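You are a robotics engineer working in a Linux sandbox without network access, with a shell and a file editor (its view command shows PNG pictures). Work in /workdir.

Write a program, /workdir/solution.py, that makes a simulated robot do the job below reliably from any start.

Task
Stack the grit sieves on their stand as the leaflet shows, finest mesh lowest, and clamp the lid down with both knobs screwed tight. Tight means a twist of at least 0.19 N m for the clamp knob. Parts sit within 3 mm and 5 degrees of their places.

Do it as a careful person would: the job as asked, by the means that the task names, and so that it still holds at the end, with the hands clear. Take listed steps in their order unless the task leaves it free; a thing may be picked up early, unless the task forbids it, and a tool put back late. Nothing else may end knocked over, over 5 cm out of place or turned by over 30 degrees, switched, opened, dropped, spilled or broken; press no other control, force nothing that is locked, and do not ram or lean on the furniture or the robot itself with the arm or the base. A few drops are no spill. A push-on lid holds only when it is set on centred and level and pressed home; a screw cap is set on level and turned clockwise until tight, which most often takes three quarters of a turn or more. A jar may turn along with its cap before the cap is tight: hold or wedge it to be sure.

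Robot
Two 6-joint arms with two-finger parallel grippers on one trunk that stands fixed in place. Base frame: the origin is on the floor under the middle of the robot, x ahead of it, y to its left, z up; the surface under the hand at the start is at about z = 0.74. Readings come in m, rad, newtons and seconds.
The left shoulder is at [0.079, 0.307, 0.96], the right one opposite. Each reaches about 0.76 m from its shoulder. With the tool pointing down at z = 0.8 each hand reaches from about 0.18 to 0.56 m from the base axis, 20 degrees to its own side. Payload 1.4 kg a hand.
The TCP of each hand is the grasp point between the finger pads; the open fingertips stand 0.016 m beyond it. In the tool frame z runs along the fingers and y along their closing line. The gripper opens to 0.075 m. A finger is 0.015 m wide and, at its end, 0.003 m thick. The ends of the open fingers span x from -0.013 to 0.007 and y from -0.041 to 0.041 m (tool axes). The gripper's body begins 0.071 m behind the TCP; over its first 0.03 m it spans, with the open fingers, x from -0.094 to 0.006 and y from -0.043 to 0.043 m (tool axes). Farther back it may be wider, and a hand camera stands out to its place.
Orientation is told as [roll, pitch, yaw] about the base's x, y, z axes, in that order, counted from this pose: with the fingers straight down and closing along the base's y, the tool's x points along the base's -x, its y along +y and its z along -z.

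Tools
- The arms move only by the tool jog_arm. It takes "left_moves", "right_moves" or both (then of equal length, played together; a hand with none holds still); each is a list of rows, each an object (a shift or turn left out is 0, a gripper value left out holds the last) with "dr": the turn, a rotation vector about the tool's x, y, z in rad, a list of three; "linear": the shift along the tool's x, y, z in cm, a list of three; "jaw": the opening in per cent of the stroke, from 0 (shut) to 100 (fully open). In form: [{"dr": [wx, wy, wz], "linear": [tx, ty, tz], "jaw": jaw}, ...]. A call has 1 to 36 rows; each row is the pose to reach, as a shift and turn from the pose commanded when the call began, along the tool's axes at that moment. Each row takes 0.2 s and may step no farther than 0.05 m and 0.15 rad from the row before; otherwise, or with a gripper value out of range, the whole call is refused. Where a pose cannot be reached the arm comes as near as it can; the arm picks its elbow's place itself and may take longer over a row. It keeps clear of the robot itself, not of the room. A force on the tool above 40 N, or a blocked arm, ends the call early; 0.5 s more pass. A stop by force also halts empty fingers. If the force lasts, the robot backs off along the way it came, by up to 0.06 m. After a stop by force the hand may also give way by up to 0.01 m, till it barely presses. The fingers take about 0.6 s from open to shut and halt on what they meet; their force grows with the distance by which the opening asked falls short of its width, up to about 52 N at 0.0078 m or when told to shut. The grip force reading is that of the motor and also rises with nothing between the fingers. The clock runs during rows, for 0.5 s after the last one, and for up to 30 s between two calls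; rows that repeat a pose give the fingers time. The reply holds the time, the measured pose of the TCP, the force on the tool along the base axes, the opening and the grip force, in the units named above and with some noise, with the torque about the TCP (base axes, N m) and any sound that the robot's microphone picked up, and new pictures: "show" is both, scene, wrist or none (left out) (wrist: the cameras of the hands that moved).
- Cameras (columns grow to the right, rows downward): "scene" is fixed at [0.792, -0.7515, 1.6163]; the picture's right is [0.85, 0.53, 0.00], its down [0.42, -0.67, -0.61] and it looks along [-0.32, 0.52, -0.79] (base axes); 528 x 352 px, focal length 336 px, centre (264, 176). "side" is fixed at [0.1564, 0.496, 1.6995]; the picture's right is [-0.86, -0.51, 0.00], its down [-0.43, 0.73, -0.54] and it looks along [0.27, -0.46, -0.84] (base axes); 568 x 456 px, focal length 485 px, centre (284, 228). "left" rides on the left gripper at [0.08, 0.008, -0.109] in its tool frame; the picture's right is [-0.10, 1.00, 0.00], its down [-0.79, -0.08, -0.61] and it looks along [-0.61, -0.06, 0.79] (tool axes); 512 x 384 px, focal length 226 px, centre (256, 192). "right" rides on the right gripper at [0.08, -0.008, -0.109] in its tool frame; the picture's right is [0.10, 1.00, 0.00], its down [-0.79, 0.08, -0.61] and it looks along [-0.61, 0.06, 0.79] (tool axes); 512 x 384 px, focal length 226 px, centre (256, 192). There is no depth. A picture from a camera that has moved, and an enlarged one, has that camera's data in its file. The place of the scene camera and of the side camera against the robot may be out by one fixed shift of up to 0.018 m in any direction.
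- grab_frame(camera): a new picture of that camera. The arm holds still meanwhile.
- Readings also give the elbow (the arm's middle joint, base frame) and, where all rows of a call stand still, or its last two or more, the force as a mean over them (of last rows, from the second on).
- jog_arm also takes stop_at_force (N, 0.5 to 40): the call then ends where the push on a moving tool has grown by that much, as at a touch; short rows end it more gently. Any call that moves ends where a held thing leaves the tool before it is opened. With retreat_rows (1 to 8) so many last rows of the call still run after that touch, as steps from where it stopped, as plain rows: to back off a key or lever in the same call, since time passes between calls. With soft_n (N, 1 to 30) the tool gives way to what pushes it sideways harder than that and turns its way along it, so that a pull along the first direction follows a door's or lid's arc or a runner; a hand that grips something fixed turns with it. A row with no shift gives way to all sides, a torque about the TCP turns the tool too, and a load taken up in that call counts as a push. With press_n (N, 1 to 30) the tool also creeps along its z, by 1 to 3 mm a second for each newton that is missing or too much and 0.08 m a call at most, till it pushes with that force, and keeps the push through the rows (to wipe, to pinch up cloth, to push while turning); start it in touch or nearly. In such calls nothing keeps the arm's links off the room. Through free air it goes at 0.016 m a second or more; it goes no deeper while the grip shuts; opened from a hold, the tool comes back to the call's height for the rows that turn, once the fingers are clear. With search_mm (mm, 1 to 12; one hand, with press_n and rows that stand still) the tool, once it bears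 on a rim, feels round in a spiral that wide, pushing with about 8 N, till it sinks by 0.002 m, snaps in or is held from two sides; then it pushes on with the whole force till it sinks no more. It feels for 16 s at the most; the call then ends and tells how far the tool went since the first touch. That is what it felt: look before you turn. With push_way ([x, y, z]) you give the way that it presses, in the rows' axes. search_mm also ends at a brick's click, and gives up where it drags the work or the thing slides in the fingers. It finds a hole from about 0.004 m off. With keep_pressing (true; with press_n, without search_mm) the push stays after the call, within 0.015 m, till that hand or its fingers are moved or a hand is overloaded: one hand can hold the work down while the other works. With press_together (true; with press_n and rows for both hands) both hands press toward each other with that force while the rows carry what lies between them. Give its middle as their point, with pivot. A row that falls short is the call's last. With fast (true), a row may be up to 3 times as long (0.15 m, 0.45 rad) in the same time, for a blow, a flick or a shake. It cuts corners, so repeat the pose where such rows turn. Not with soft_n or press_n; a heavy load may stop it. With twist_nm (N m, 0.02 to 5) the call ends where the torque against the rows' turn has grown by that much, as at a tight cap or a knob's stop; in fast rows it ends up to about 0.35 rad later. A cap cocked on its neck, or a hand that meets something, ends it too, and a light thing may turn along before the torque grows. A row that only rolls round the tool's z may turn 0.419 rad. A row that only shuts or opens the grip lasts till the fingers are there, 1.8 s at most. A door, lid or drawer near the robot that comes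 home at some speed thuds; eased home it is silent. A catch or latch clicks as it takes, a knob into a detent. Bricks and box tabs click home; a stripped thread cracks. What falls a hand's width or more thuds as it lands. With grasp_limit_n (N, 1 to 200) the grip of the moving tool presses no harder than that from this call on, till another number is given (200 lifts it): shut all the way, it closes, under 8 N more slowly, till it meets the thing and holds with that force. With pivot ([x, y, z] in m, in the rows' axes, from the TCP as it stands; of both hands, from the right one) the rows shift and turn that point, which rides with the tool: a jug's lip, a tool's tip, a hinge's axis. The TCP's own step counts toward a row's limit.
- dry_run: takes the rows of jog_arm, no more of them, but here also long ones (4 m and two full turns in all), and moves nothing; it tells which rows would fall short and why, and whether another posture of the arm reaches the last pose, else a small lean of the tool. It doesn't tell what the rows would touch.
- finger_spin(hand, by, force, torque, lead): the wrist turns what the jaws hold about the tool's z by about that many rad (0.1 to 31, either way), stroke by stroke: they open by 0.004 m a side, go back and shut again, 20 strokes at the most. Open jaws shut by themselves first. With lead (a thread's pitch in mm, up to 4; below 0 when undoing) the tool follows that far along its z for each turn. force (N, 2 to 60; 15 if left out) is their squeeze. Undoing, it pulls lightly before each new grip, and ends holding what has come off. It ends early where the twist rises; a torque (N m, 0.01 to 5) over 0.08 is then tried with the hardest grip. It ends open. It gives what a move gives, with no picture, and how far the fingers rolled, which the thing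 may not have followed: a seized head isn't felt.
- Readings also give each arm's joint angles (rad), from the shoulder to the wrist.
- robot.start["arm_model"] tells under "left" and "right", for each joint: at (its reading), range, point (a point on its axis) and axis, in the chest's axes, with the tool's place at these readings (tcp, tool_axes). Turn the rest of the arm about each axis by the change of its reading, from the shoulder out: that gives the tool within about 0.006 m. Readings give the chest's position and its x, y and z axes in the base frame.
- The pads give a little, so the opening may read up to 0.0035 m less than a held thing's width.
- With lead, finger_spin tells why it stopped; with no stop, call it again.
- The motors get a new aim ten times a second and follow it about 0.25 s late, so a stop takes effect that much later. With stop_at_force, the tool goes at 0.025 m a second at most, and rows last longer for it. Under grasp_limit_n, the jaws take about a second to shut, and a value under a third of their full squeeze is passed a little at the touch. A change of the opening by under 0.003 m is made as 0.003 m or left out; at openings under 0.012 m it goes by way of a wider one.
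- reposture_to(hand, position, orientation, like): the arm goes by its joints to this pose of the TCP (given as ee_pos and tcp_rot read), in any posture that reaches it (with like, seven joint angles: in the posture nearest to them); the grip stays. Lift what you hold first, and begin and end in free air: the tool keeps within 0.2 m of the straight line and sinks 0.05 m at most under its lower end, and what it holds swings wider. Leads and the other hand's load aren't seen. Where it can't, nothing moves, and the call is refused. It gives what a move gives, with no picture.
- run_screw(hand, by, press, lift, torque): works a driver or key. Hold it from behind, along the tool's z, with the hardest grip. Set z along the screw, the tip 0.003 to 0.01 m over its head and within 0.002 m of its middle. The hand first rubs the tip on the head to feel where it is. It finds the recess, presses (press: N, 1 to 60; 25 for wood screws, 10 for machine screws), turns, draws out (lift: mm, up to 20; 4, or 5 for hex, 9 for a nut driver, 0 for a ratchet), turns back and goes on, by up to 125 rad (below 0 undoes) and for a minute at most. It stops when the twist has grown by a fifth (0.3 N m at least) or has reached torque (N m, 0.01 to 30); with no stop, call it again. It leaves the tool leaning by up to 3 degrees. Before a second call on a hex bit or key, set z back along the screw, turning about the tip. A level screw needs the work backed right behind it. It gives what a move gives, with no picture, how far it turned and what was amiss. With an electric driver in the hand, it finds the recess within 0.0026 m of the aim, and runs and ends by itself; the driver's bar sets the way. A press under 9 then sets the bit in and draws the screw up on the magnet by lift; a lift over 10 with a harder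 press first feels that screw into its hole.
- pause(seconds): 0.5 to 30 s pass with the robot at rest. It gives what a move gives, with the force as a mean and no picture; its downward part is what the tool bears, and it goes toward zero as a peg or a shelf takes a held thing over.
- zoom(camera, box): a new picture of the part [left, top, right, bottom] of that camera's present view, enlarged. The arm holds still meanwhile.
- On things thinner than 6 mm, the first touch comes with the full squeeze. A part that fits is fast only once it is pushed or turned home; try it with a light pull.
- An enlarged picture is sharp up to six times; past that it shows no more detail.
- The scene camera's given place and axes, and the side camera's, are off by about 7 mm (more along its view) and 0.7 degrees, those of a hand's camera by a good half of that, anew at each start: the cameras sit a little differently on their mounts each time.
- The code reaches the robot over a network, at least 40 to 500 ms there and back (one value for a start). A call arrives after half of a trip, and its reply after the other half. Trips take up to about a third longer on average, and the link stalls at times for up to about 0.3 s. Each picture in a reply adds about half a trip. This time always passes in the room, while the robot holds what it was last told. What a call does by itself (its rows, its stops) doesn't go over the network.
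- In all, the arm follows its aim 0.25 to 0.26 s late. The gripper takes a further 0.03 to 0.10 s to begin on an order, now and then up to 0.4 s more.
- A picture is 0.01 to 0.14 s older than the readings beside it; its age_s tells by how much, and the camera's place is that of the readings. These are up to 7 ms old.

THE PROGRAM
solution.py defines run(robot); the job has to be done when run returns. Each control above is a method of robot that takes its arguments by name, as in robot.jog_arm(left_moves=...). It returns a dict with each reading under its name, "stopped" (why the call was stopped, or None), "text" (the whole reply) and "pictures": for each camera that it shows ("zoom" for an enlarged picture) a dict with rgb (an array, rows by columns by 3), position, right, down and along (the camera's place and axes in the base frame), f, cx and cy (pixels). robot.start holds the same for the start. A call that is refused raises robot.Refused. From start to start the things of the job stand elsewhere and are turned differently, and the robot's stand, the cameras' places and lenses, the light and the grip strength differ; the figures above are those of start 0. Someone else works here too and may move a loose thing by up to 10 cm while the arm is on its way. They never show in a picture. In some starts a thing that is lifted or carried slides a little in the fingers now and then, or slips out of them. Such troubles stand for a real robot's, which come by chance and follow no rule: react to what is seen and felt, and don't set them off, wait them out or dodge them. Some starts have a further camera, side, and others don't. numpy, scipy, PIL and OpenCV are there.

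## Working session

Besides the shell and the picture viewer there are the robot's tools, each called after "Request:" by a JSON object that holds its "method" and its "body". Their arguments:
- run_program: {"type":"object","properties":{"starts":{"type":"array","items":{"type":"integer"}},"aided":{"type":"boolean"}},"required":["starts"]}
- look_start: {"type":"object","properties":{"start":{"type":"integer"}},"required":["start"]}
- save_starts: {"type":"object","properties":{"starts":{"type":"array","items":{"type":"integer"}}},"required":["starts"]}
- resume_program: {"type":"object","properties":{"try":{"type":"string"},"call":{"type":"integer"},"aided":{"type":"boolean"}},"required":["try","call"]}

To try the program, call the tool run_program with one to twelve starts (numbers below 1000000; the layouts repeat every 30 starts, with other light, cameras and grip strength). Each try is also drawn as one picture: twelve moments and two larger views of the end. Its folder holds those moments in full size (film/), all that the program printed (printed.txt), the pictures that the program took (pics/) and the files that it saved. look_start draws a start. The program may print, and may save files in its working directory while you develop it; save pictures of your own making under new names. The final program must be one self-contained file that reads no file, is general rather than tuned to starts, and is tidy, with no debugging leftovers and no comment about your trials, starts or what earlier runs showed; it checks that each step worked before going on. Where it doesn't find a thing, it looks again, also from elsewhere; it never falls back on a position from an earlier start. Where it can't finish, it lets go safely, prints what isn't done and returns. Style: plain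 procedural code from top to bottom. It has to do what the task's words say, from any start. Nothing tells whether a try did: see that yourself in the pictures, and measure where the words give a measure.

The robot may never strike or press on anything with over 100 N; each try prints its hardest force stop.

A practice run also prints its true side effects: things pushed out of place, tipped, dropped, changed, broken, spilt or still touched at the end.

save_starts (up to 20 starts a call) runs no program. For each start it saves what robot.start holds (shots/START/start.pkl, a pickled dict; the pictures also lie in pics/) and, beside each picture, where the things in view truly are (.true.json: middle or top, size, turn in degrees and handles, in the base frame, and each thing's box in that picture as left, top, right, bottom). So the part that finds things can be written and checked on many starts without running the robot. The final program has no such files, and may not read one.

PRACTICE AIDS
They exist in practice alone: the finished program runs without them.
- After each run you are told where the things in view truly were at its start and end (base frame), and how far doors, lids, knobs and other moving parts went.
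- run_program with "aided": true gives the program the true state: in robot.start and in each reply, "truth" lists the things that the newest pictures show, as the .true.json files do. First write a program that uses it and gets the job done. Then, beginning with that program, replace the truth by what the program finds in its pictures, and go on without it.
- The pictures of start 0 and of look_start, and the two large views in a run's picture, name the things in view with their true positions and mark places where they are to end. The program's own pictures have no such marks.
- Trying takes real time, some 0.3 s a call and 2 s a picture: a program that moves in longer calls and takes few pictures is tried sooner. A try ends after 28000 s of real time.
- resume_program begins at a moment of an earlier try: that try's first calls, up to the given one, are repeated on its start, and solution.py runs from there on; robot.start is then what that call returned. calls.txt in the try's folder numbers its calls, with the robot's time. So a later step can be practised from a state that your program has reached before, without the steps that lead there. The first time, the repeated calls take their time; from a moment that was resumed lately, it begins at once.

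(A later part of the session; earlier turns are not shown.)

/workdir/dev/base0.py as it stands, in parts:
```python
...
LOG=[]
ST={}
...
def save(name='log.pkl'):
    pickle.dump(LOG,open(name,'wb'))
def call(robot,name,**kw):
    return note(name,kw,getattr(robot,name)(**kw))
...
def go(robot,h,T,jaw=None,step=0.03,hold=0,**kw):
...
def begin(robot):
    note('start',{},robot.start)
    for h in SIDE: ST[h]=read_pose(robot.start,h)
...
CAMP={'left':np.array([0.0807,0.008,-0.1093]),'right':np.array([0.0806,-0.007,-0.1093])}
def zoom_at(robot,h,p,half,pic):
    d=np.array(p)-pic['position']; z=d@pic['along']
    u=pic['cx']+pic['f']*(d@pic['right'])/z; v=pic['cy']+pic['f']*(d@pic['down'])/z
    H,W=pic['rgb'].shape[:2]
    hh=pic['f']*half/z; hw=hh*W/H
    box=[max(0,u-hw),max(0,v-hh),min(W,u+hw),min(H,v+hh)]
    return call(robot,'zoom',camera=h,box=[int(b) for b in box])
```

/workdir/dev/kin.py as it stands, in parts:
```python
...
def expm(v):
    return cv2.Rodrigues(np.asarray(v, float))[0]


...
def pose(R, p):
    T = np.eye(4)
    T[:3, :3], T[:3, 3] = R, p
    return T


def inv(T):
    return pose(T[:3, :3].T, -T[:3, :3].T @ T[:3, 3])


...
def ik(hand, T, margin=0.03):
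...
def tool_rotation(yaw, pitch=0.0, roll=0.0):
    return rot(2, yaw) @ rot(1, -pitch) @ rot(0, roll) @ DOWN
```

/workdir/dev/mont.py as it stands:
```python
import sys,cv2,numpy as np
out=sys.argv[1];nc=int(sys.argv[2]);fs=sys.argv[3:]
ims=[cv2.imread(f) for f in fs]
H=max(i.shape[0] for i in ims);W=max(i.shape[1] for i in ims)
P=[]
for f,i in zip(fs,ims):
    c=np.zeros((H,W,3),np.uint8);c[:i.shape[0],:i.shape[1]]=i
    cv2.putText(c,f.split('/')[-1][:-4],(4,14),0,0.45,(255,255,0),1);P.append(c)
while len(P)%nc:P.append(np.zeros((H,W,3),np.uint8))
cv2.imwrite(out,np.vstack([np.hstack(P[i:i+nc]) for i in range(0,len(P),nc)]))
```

Request:
{"method": "run_program", "body": {"starts": [0]}}

```text
start 0: the program ran to its end; ended at 55 s after 30 calls; force stops 0; side effects: sieve base is still touched; picture: runs/004_start0/film.png
truly, at the start (base frame, m): sieve stand middle [0.46, -0.093, 0.863], turned -88.0 degrees; catch pan middle [0.406, 0.072, 0.757], turned -90.0 degrees; sieve frame middle [0.612, -0.028, 0.758], turned -87.0 degrees; red mesh insert middle [0.544, -0.282, 0.752], turned 84.0 degrees; sieve frame middle [0.613, 0.168, 0.758], turned 44.0 degrees; yellow mesh insert middle [0.353, -0.45, 0.752], turned 171.0 degrees; sieve frame middle [0.602, 0.314, 0.758], turned -63.0 degrees; green mesh insert middle [0.418, -0.265, 0.752], turned -100.0 degrees; sieve frame middle [0.396, 0.216, 0.758], turned 94.0 degrees; blue mesh insert middle [0.485, -0.412, 0.752], turned -91.0 degrees; filling collar middle [0.435, 0.42, 0.762], turned -5.0 degrees; sieve lid middle [0.6, -0.593, 0.755], turned 14.0 degrees; clamp bar middle [0.312, -0.134, 0.746], turned 83.0 degrees; clamp knob middle [0.301, -0.288, 0.747], turned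 163.0 degrees; clamp knob middle [0.461, -0.519, 0.747], turned 54.0 degrees; small blue echeveria middle [0.386, 0.771, 0.77], turned -90.0 degrees
truly, at the end (base frame, m): sieve stand middle [0.46, -0.093, 0.863], turned -88.0 degrees; catch pan middle [0.406, 0.072, 0.757], turned -90.0 degrees; sieve frame middle [0.612, -0.028, 0.758], turned -87.0 degrees; red mesh insert middle [0.544, -0.282, 0.752], turned 84.0 degrees; sieve frame middle [0.613, 0.168, 0.758], turned 44.0 degrees; yellow mesh insert middle [0.353, -0.45, 0.752], turned 171.0 degrees; sieve frame middle [0.602, 0.314, 0.758], turned -63.0 degrees; green mesh insert middle [0.418, -0.265, 0.752], turned -100.0 degrees; sieve frame middle [0.396, 0.216, 0.758], turned 94.0 degrees; blue mesh insert middle [0.485, -0.412, 0.752], turned -91.0 degrees; filling collar middle [0.435, 0.42, 0.762], turned -5.0 degrees; sieve lid middle [0.6, -0.593, 0.755], turned 14.0 degrees; clamp bar middle [0.312, -0.134, 0.746], turned 83.0 degrees; clamp knob middle [0.301, -0.288, 0.747], turned 163.0 degrees; clamp knob middle [0.461, -0.519, 0.747], turned 54.0 degrees; leaflet middle [0.79, -0.184, 0.873], turned -86.0 degrees
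 t 6.8 p [0.5799 0.314  0.8507] err mm [-0.1  0.   0.7] deg [ 0.2   0.06 -0.08] F [0.3, 0.2, -0.2] M [0.03, 0.03, -0.01] w 0.0751 0.2
 t 12.0 p [0.4699 0.3131 0.791 ] err mm [-0.1 -0.9  1. ] deg [-0.23  0.   -0.  ] F [-1.9, 0.3, 0.6] M [-0.01, 0.0, -0.04] w 0.0751 0.1
 t 17.3 p [0.4097 0.2152 0.821 ] err mm [-0.3 -0.8  1. ] deg [-0.29 -0.    0.17] F [-0.4, 0.1, 0.3] M [0.01, 0.0, -0.04] w 0.0751 0.0
 t 24.2 p [ 0.3993 -0.2608  1.0299] err mm [-0.7 -0.8 -0.1] deg [ 0.16  0.11 -0.04] F [0.8, 0.2, 0.3] M [0.03, 0.04, 0.01] w 0.0751 0.1
 t 28.8 p [ 0.3636 -0.2183  0.8434] err mm [3.6 1.7 3.4] deg [ 0.59 -1.06  0.11] F [-0.5, -0.8, 1.9] M [0.01, 0.0, 0.06] w 0.0751 0.1
 t 38.0 p [ 0.27   -0.1012  1.0401] err mm [ 0.  -1.2  0.1] deg [-0.29 -0.07 -0.15] F [-0.6, -0.6, -0.4] M [0.01, 0.02, -0.09] w 0.0751 0.1
 t 53.0 p [ 0.4068 -0.1832  0.8003] err mm [-3.2 -0.2  0.3] deg [-0.25  0.82 -0.06] F [-3.4, -1.3, 3.1] M [0.12, -0.36, -0.03] w 0.0 33.0
STOPPED stopped in row 3 (right hand): the force on the tool changed by as much as was asked; the commanded pose now lies on the row's line, as far along as the tool got
 t 54.8 p [ 0.4045 -0.186   0.7965] err mm [-65.5 -20.   -3.5] deg [-1.28  2.85 -0.53] F [0.1, 0.2, 0.6] M [0.0, 0.02, 0.04] w 0.0 33.2
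time_s: 54.8
left_ee_pos: [0.3002, 0.3003, 0.9788]
left_tcp_rot: [0.002, 0.0, -0.005]
left_force: [0.6, -0.1, 0.7]
left_torque: [0.02, 0.02, 0.0]
left_grip_width: 0.0751
left_grip_force: 0.1
left_joint angles: [0.0, 0.045, 0.0, 1.784, 1.312, 1.573, -0.003]
left_elbow: [0.092, 0.3, 1.2239]
right_ee_pos: [0.4045, -0.186, 0.7965]
right_tcp_rot: [-0.008, -0.546, 0.295]
right_force: [0.1, 0.2, 0.6]
right_torque: [0.0, 0.02, 0.04]
right_grip_width: 0.0
right_grip_force: 33.2
right_joint angles: [0.328, 0.326, 0.0, 2.311, -0.04, 1.597, 0.028]
right_elbow: [0.1592, -0.2661, 1.2098]
right joints allow a turn about the tool's z of: [2.094, -2.094]
chest position: [-0.0001, 0.0001, 0.9599]
chest axes: [[1.0, 0.0, 0.0], [0.0, 1.0, 0.0], [0.0, 0.0, 1.0]]
stopped in row 3 (right hand): the force on the tool changed by as much as was asked; the commanded pose now lies on the row's line, as far along as the tool got
```

```bash
cd /workdir/runs/004_start0; ls pics | grep png | tr '\n' ' '; python3 /workdir/dev/mont.py /tmp/m.png 3 pics/*zoom.png; python3 /workdir/dev/mont.py /tmp/m2.png 3 $(ls pics/*right.png | grep -v 000_ | tail -6)
```

```text
000_left.png 000_right.png 000_scene.png 000_side.png 004_left.png 005_zoom.png 007_left.png 009_zoom.png 012_left.png 014_zoom.png 015_zoom.png 016_zoom.png 018_right.png 020_zoom.png 022_right.png 023_zoom.png 027_right.png 029_zoom.png 031_right.png 032_zoom.png 037_right.png 038_right.png 
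```

View /tmp/m.png

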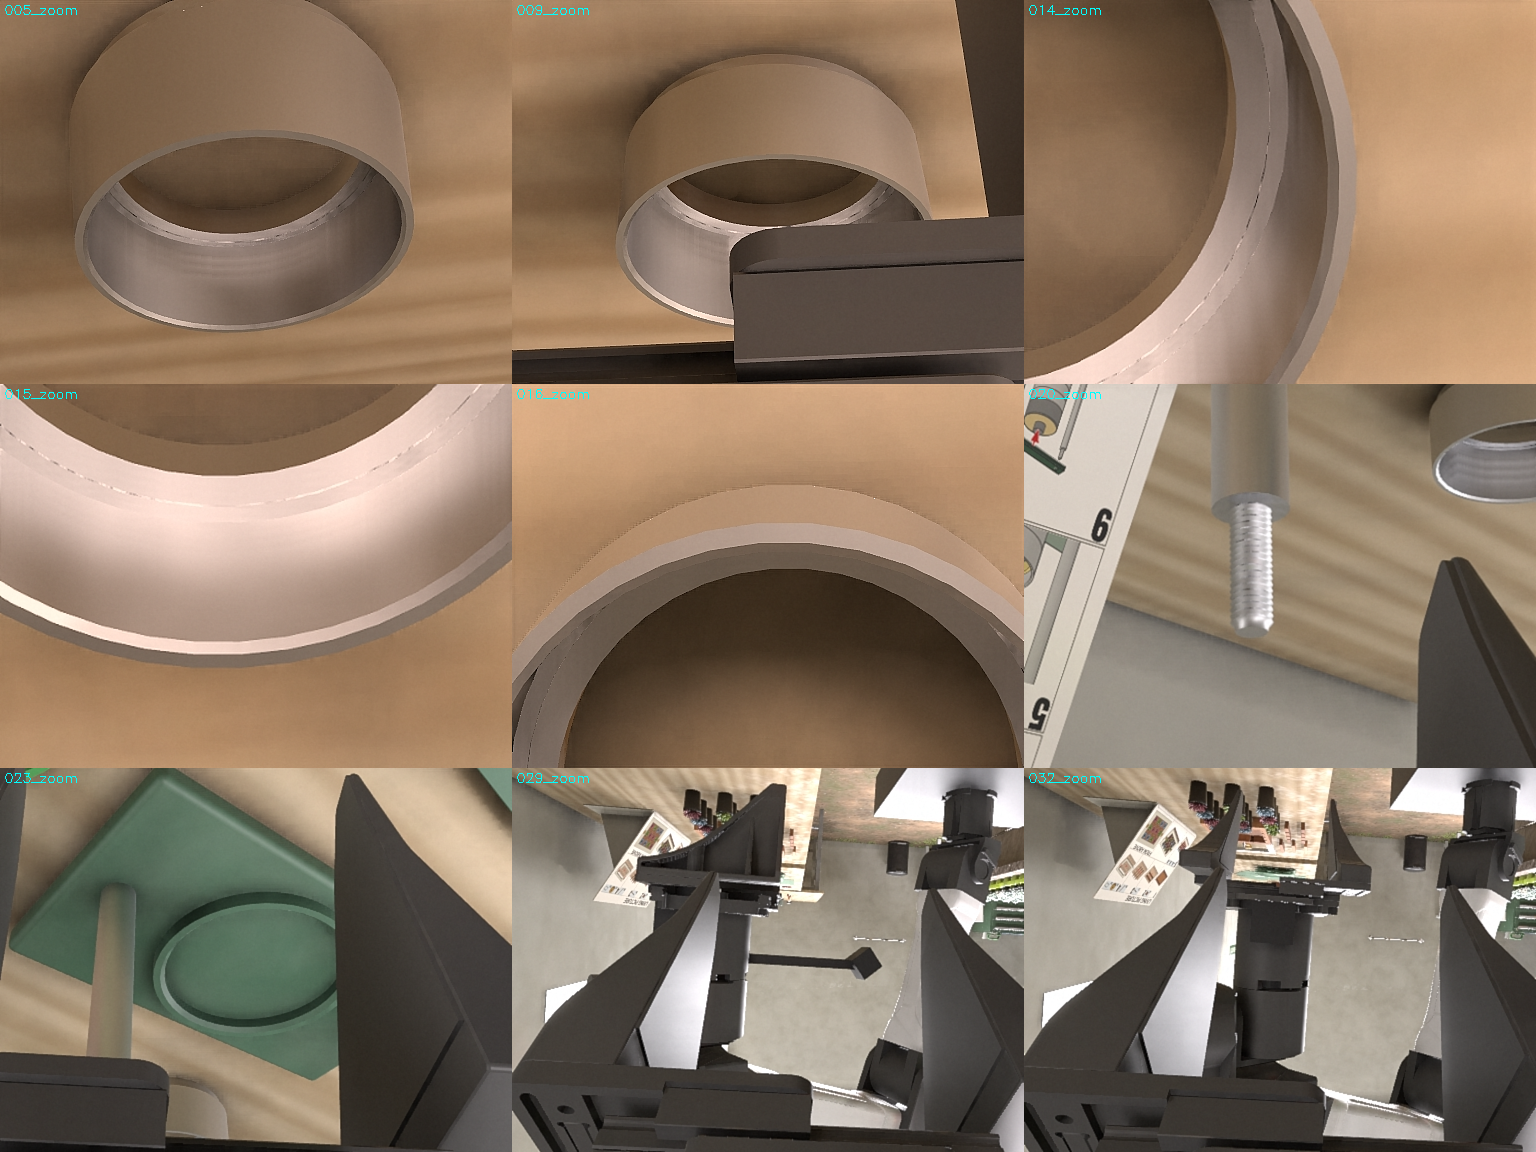

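View /tmp/m2.png

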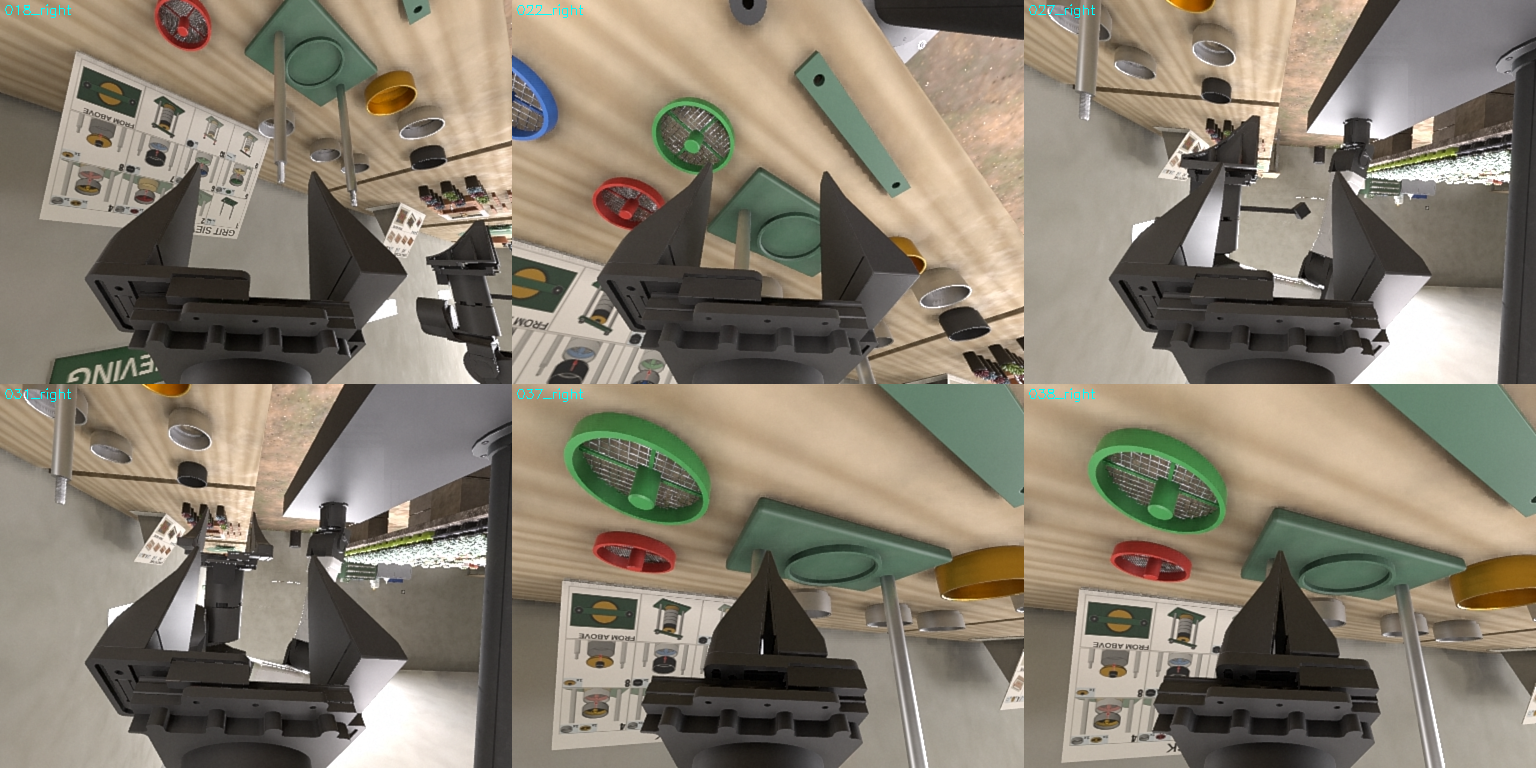

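```bash
cd /workdir/dev; cat > geo.py <<'E'
import sys; sys.path.insert(0,'/workdir/dev')
from kin import *
import pickle
from scipy import ndimage as ndi
from scipy.optimize import least_squares, minimize
np.set_printoptions(precision=4,suppress=True,linewidth=170)
def pics(run):
    L=pickle.load(open(f'/workdir/runs/{run}/log.pkl','rb'))
    out=[]
    for i,(k,kw,r) in enumerate(L):
        for n,p in r.get('pictures',{}).items():
            out.append((i,k,n,p))
    return out
def camT(p): return pose(np.array([p['right'],p['down'],p['along']]).T,p['position'])
def proj(p,Pc): return np.stack([p['cx']-0.5+p['f']*Pc[...,0]/Pc[...,2],p['cy']-0.5+p['f']*Pc[...,1]/Pc[...,2]],-1)
def grads(p,s):
    im=cv2.GaussianBlur(np.log(p['rgb'].astype(np.float32)+15),(0,0),s)
    return cv2.Sobel(im,cv2.CV_32F,1,0,ksize=1)*s,cv2.Sobel(im,cv2.CV_32F,0,1,ksize=1)*s
def circ(r,z,n=180):
    a=np.arange(n)*2*np.pi/n
    return np.stack([r*np.cos(a),r*np.sin(a),z+0*a],1)/1000
def resp(p,G,T,r,z):
    P=circ(r,z)@T[:3,:3].T+T[:3,3]
    u=proj(p,P); t=np.roll(u,-1,0)-np.roll(u,1,0); t/=np.linalg.norm(t,axis=1)[:,None]
    x,y=u[:,0].astype(np.float32)[None],u[:,1].astype(np.float32)[None]
    gx=cv2.remap(G[0],x,y,cv2.INTER_CUBIC)[0];gy=cv2.remap(G[1],x,y,cv2.INTER_CUBIC)[0]
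    g=np.linalg.norm(gx*t[:,1:]-gy*t[:,:1],axis=1)
    return g/(g+0.1)
def move(T,x): return pose(T[:3,:3]@expm([x[3]/40,x[4]/40,0]),T[:3,3]+np.array(x[:3])*[1,1,3]/1000)
def fit(p,T,circles,wide=20):
    G=grads(p,4)
    best=[]
    for dx in np.arange(-wide,wide+1,2.):
        for dy in np.arange(-wide,wide+1,2.):
          for dz in (-4,-2,0,2,4):
            x=[dx,dy,dz,0,0];best.append((-sum(resp(p,G,move(T,x),*c).mean() for c in circles),x))
    T=move(T,min(best)[1])
    for s in (4,2,1.2,0.8):
        G=grads(p,s)
        o=minimize(lambda x:-sum(resp(p,G,move(T,x),*c).mean() for c in circles),np.zeros(5),method='Nelder-Mead',options=dict(initial_simplex=np.vstack([np.zeros(5),np.eye(5)*s*.4]),xatol=.005,fatol=1e-6))
        T=move(T,o.x)
    return T
def hough(p,T,rs,zs):
    G=grads(p,0.7)
    H=np.zeros((len(zs),len(rs)))
    for i,z in enumerate(zs):
        for j,r in enumerate(rs):
            g=resp(p,G,T,r,z); H[i,j]=np.sqrt(g).mean()
    return H
def peaks(H,rs,zs,n=10):
    m=(H==ndi.maximum_filter(H,(9,5)))
    return [(round(float(rs[j]),2),round(float(zs[i]),2),round(float(H[i,j]),3)) for i,j in sorted(zip(*np.nonzero(m)),key=lambda a:-H[a])[:n]]
def draw(p,T,circles,k=2):
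    im=cv2.resize(p['rgb'][:,:,::-1],None,fx=k,fy=k,interpolation=cv2.INTER_CUBIC)
    for c in circles:
        u=proj(p,circ(*c,60)@T[:3,:3].T+T[:3,3])
        for a in (u+.5)*k-.5: cv2.circle(im,tuple(np.round(a*16).astype(int)),12,(0,255,0),-1,cv2.LINE_AA,4)
    return im
E
cat > /tmp/a.py <<'E'
import sys; sys.path.insert(0,'/workdir/dev')
from geo import *
Z=[p for i,k,n,p in pics('003_start0') if n=='zoom']; Z2=[p for i,k,n,p in pics('004_start0') if n=='zoom']
ims=[]
for name,p,c,cs,rs,zs in (('frame',Z[0],(0.396,0.216,0.776),[(42,0),(40.4,0)],np.arange(30,43,.1),np.arange(-38,2,.25)),
   ('frame',Z2[0],(0.602,0.314,0.776),[(42,0),(40.4,0)],np.arange(30,43,.1),np.arange(-38,2,.25)),
   ('pan',Z[1],(0.406,0.072,0.774),[(42,0),(40.4,0)],np.arange(30,43,.1),np.arange(-38,2,.25)),
   ('collar',Z[2],(0.435,0.42,0.784),[(42,0),(40.4,0)],np.arange(30,43,.1),np.arange(-46,2,.25)),
   ('insert',Z[3],(0.353,-0.45,0.752),[(38.5,0),(35,0)],np.arange(3,40,.1),np.arange(-14,16,.25)),
   ('lid',Z[5],(0.6,-0.593,0.752),[(42,0),(42,-2)],np.arange(5,43,.1),np.arange(-14,24,.25))):
    C=camT(p); T=fit(p,inv(C)@pose(np.eye(3),c),cs)
    W=C@T; print(name,W[:3,3]-c,np.degrees(W[:3,2][:2]))
    pk=peaks(hough(p,T,rs,zs),rs,zs); print(pk)
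    ims.append(draw(p,T,cs,1))
cv2.imwrite('/tmp/m.png',np.vstack([np.hstack(ims[:3]),np.hstack(ims[3:])]))
E
time python3 /tmp/a.py
```

```text
frame [-0.0002 -0.0011 -0.0062] [-0.7231 -0.1521]
[(34.4, -29.5, 0.944), (40.7, -0.5, 0.865), (41.7, 0.5, 0.84), (41.3, -2.0, 0.812), (40.8, 1.75, 0.811), (35.4, -32.75, 0.758), (36.2, -34.5, 0.713), (33.6, -36.25, 0.711), (34.0, -33.0, 0.701), (35.1, -22.5, 0.691)]
frame [-0.0012 -0.0041 -0.0012] [0.7527 1.8098]
[(40.4, 0.25, 0.765), (41.9, -0.25, 0.678), (42.5, 0.5, 0.658), (37.8, 1.25, 0.538), (37.0, 1.75, 0.517), (40.7, -31.25, 0.513), (31.0, -25.0, 0.498), (30.4, -24.5, 0.496), (41.2, -28.75, 0.49), (41.5, -28.25, 0.489)]
pan [-0.004  -0.0019  0.0011] [ 2.0115 -1.5905]
[(42.1, 0.25, 0.886), (40.3, -0.5, 0.882), (39.4, 0.5, 0.879), (37.9, -22.75, 0.752), (41.3, -28.5, 0.717), (36.6, -18.75, 0.716), (40.9, -31.5, 0.694), (37.2, -16.0, 0.687), (40.3, -35.25, 0.679), (35.5, -24.0, 0.656)]
collar [-0.002  -0.0005  0.0011] [ 2.8071 -1.2817]
[(41.3, 1.5, 0.844), (42.9, -3.25, 0.843), (41.9, 0.5, 0.843), (35.1, -40.75, 0.84), (40.7, -1.0, 0.816), (41.0, -3.75, 0.815), (42.7, -5.75, 0.801), (33.8, -37.0, 0.798), (40.2, -3.0, 0.781), (39.4, -1.25, 0.764)]
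insert [ 0.0024 -0.003  -0.004 ] [0.0168 2.7125]
[(35.0, 0.0, 0.943), (7.1, 9.0, 0.908), (38.5, 0.0, 0.878), (33.3, -9.5, 0.838), (32.6, 5.0, 0.795), (32.9, 4.25, 0.795), (31.8, -7.25, 0.79), (31.2, -5.5, 0.786), (8.2, 12.5, 0.776), (11.5, -2.5, 0.776)]
lid [ 0.0092 -0.0067  0.0013] [-1.8316  4.2941]
[(41.8, -1.0, 0.786), (12.5, 18.25, 0.763), (14.0, 1.0, 0.736), (11.4, 19.25, 0.704), (14.5, 17.0, 0.649), (5.7, -10.75, 0.641), (5.1, -12.5, 0.641), (5.1, -10.75, 0.638), (40.4, 0.5, 0.626), (7.1, -14.0, 0.62)]
real	0m17.236s
user	0m17.155s
sys	0m0.163s
```

View /tmp/m.png

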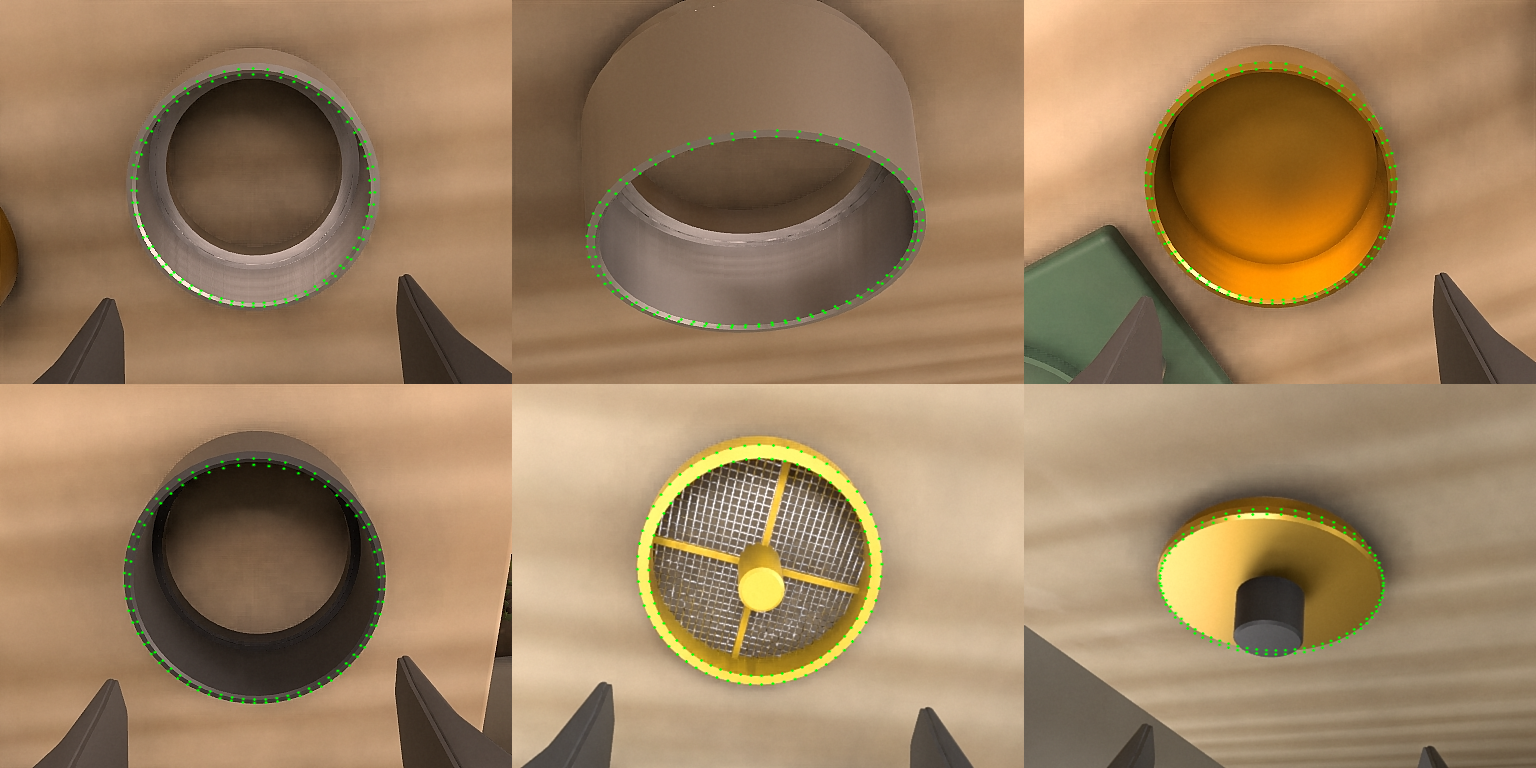

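```bash
cd /workdir/dev; cat > e3.py <<'E'
def run(robot):
    begin(robot)
    try:
        def view(h,p,yaw,pit,dist,half,jaw=None,via=None):
            R=tool_rotation(yaw,pit)
            d=R@np.array([-0.30,0,0.95]); d/=np.linalg.norm(d)
            tcp=np.array(p)-d*dist-R@CAMP[h]
            T=pose(R,tcp)
            print(h,np.round(tcp,3),ik(h,T,0) is not None)
            up=ST[h].copy(); up[2,3]=max(up[2,3],0.9); go(robot,h,up)
            up=T.copy(); up[2,3]=max(up[2,3],0.9); go(robot,h,up)
            r=go(robot,h,T,show='wrist',jaw=jaw)
            zoom_at(robot,h,p,half,r['pictures'][h])
            LOG[-1][1]['what']=p
            return r
        go(robot,'right',pose(tool_rotation(0),[0.3,-0.4,1.0]))
        h='left'
        for p in ((0.396,0.216,0.76),(0.435,0.42,0.762)):
            view(h,p,0,0.4,0.19,0.052)
            view(h,p,0.3,0.8,0.21,0.052)
        view(h,(0.406,0.072,0.757),-1.3,0.4,0.19,0.052)
        view(h,(0.406,0.072,0.757),-1.5,0.8,0.21,0.052)
        r=go(robot,h,pose(tool_rotation(0),[0.3,0.3,0.95]),show='wrist')
        for box in ([160,140,240,200],[280,140,360,200],[80,150,440,384]): call(robot,'zoom',camera=h,box=box)
        r=go(robot,h,pose(tool_rotation(0),[0.3,0.3,0.95]),show='wrist',jaw=0,hold=4)
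        for box in ([216,140,296,200],[80,150,440,384]): call(robot,'zoom',camera=h,box=box)
        h='right'
        view(h,(0.353,-0.45,0.752),-0.5,0.4,0.19,0.048)
        view(h,(0.353,-0.45,0.752),-0.5,0.85,0.21,0.048)
        view(h,(0.461,-0.519,0.747),-0.5,0.85,0.21,0.02)
        view(h,(0.6,-0.593,0.755),-0.5,0.4,0.22,0.05)
        view(h,(0.6,-0.593,0.755),-0.5,0.95,0.21,0.05)
        view(h,(0.312,-0.134,0.746),0,0.0,0.26,0.08)
        view(h,(0.46,-0.093,0.755),0,0.35,0.27,0.06)
        view(h,(0.46,-0.093,0.755),0,0.8,0.27,0.09)
    finally:
        save()
E
cat kin.py base0.py e3.py > ../solution.py
```

```text
(no output)
```

Request:
{"method": "run_program", "body": {"starts": [0]}}

```text
start 0: the program ran to its end; ended at 94 s after 64 calls; force stops 0; side effects: none; picture: runs/005_start0/film.png
truly, at the start (base frame, m): sieve stand middle [0.46, -0.093, 0.863], turned -88.0 degrees; catch pan middle [0.406, 0.072, 0.757], turned -90.0 degrees; sieve frame middle [0.612, -0.028, 0.758], turned -87.0 degrees; red mesh insert middle [0.544, -0.282, 0.752], turned 84.0 degrees; sieve frame middle [0.613, 0.168, 0.758], turned 44.0 degrees; yellow mesh insert middle [0.353, -0.45, 0.752], turned 171.0 degrees; sieve frame middle [0.602, 0.314, 0.758], turned -63.0 degrees; green mesh insert middle [0.418, -0.265, 0.752], turned -100.0 degrees; sieve frame middle [0.396, 0.216, 0.758], turned 94.0 degrees; blue mesh insert middle [0.485, -0.412, 0.752], turned -91.0 degrees; filling collar middle [0.435, 0.42, 0.762], turned -5.0 degrees; sieve lid middle [0.6, -0.593, 0.755], turned 14.0 degrees; clamp bar middle [0.312, -0.134, 0.746], turned 83.0 degrees; clamp knob middle [0.301, -0.288, 0.747], turned 163.0 degrees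; clamp knob middle [0.461, -0.519, 0.747], turned 54.0 degrees; small blue echeveria middle [0.386, 0.771, 0.77], turned -90.0 degrees
truly, at the end (base frame, m): sieve stand middle [0.46, -0.093, 0.863], turned -88.0 degrees; catch pan middle [0.406, 0.072, 0.757], turned -90.0 degrees; sieve frame middle [0.612, -0.028, 0.758], turned -87.0 degrees; red mesh insert middle [0.544, -0.282, 0.752], turned 84.0 degrees; sieve frame middle [0.613, 0.168, 0.758], turned 44.0 degrees; yellow mesh insert middle [0.353, -0.45, 0.752], turned 171.0 degrees; sieve frame middle [0.602, 0.314, 0.758], turned -63.0 degrees; green mesh insert middle [0.418, -0.265, 0.752], turned -100.0 degrees; sieve frame middle [0.396, 0.216, 0.758], turned 94.0 degrees; blue mesh insert middle [0.485, -0.412, 0.752], turned -91.0 degrees; filling collar middle [0.435, 0.42, 0.762], turned -5.0 degrees; sieve lid middle [0.6, -0.593, 0.755], turned 14.0 degrees; clamp bar middle [0.312, -0.134, 0.746], turned 83.0 degrees; clamp knob middle [0.301, -0.288, 0.747], turned 163.0 degrees; clamp knob middle [0.461, -0.519, 0.747], turned 54.0 degrees
left [0.39  0.208 0.835] True
left [0.348 0.193 0.836] True
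left [0.429 0.412 0.837] True
left [0.387 0.397 0.838] True
left [0.397 0.076 0.832] True
left [0.394 0.124 0.833] True
right [ 0.351 -0.441  0.827] True
right [ 0.306 -0.417  0.825] True
right [ 0.414 -0.486  0.82 ] True
right [ 0.581 -0.574  0.853] False
right [ 0.547 -0.556  0.822] True
right [ 0.314 -0.127  0.885] True
right [ 0.409 -0.086  0.894] True
right [ 0.353 -0.086  0.858] True
```

```bash
cd /workdir/runs/005_start0; cat printed.txt | head -30;  python3 /workdir/dev/mont.py /tmp/m.png 4 $(ls pics/*zoom.png| head -11);  python3 /workdir/dev/mont.py /tmp/m2.png 4 $(ls pics/*zoom.png| tail -8)
```

```text
left [0.39  0.208 0.835] True
left [0.348 0.193 0.836] True
left [0.429 0.412 0.837] True
left [0.387 0.397 0.838] True
left [0.397 0.076 0.832] True
left [0.394 0.124 0.833] True
right [ 0.351 -0.441  0.827] True
right [ 0.306 -0.417  0.825] True
right [ 0.414 -0.486  0.82 ] True
right [ 0.581 -0.574  0.853] False
right [ 0.547 -0.556  0.822] True
right [ 0.314 -0.127  0.885] True
right [ 0.409 -0.086  0.894] True
right [ 0.353 -0.086  0.858] True
```

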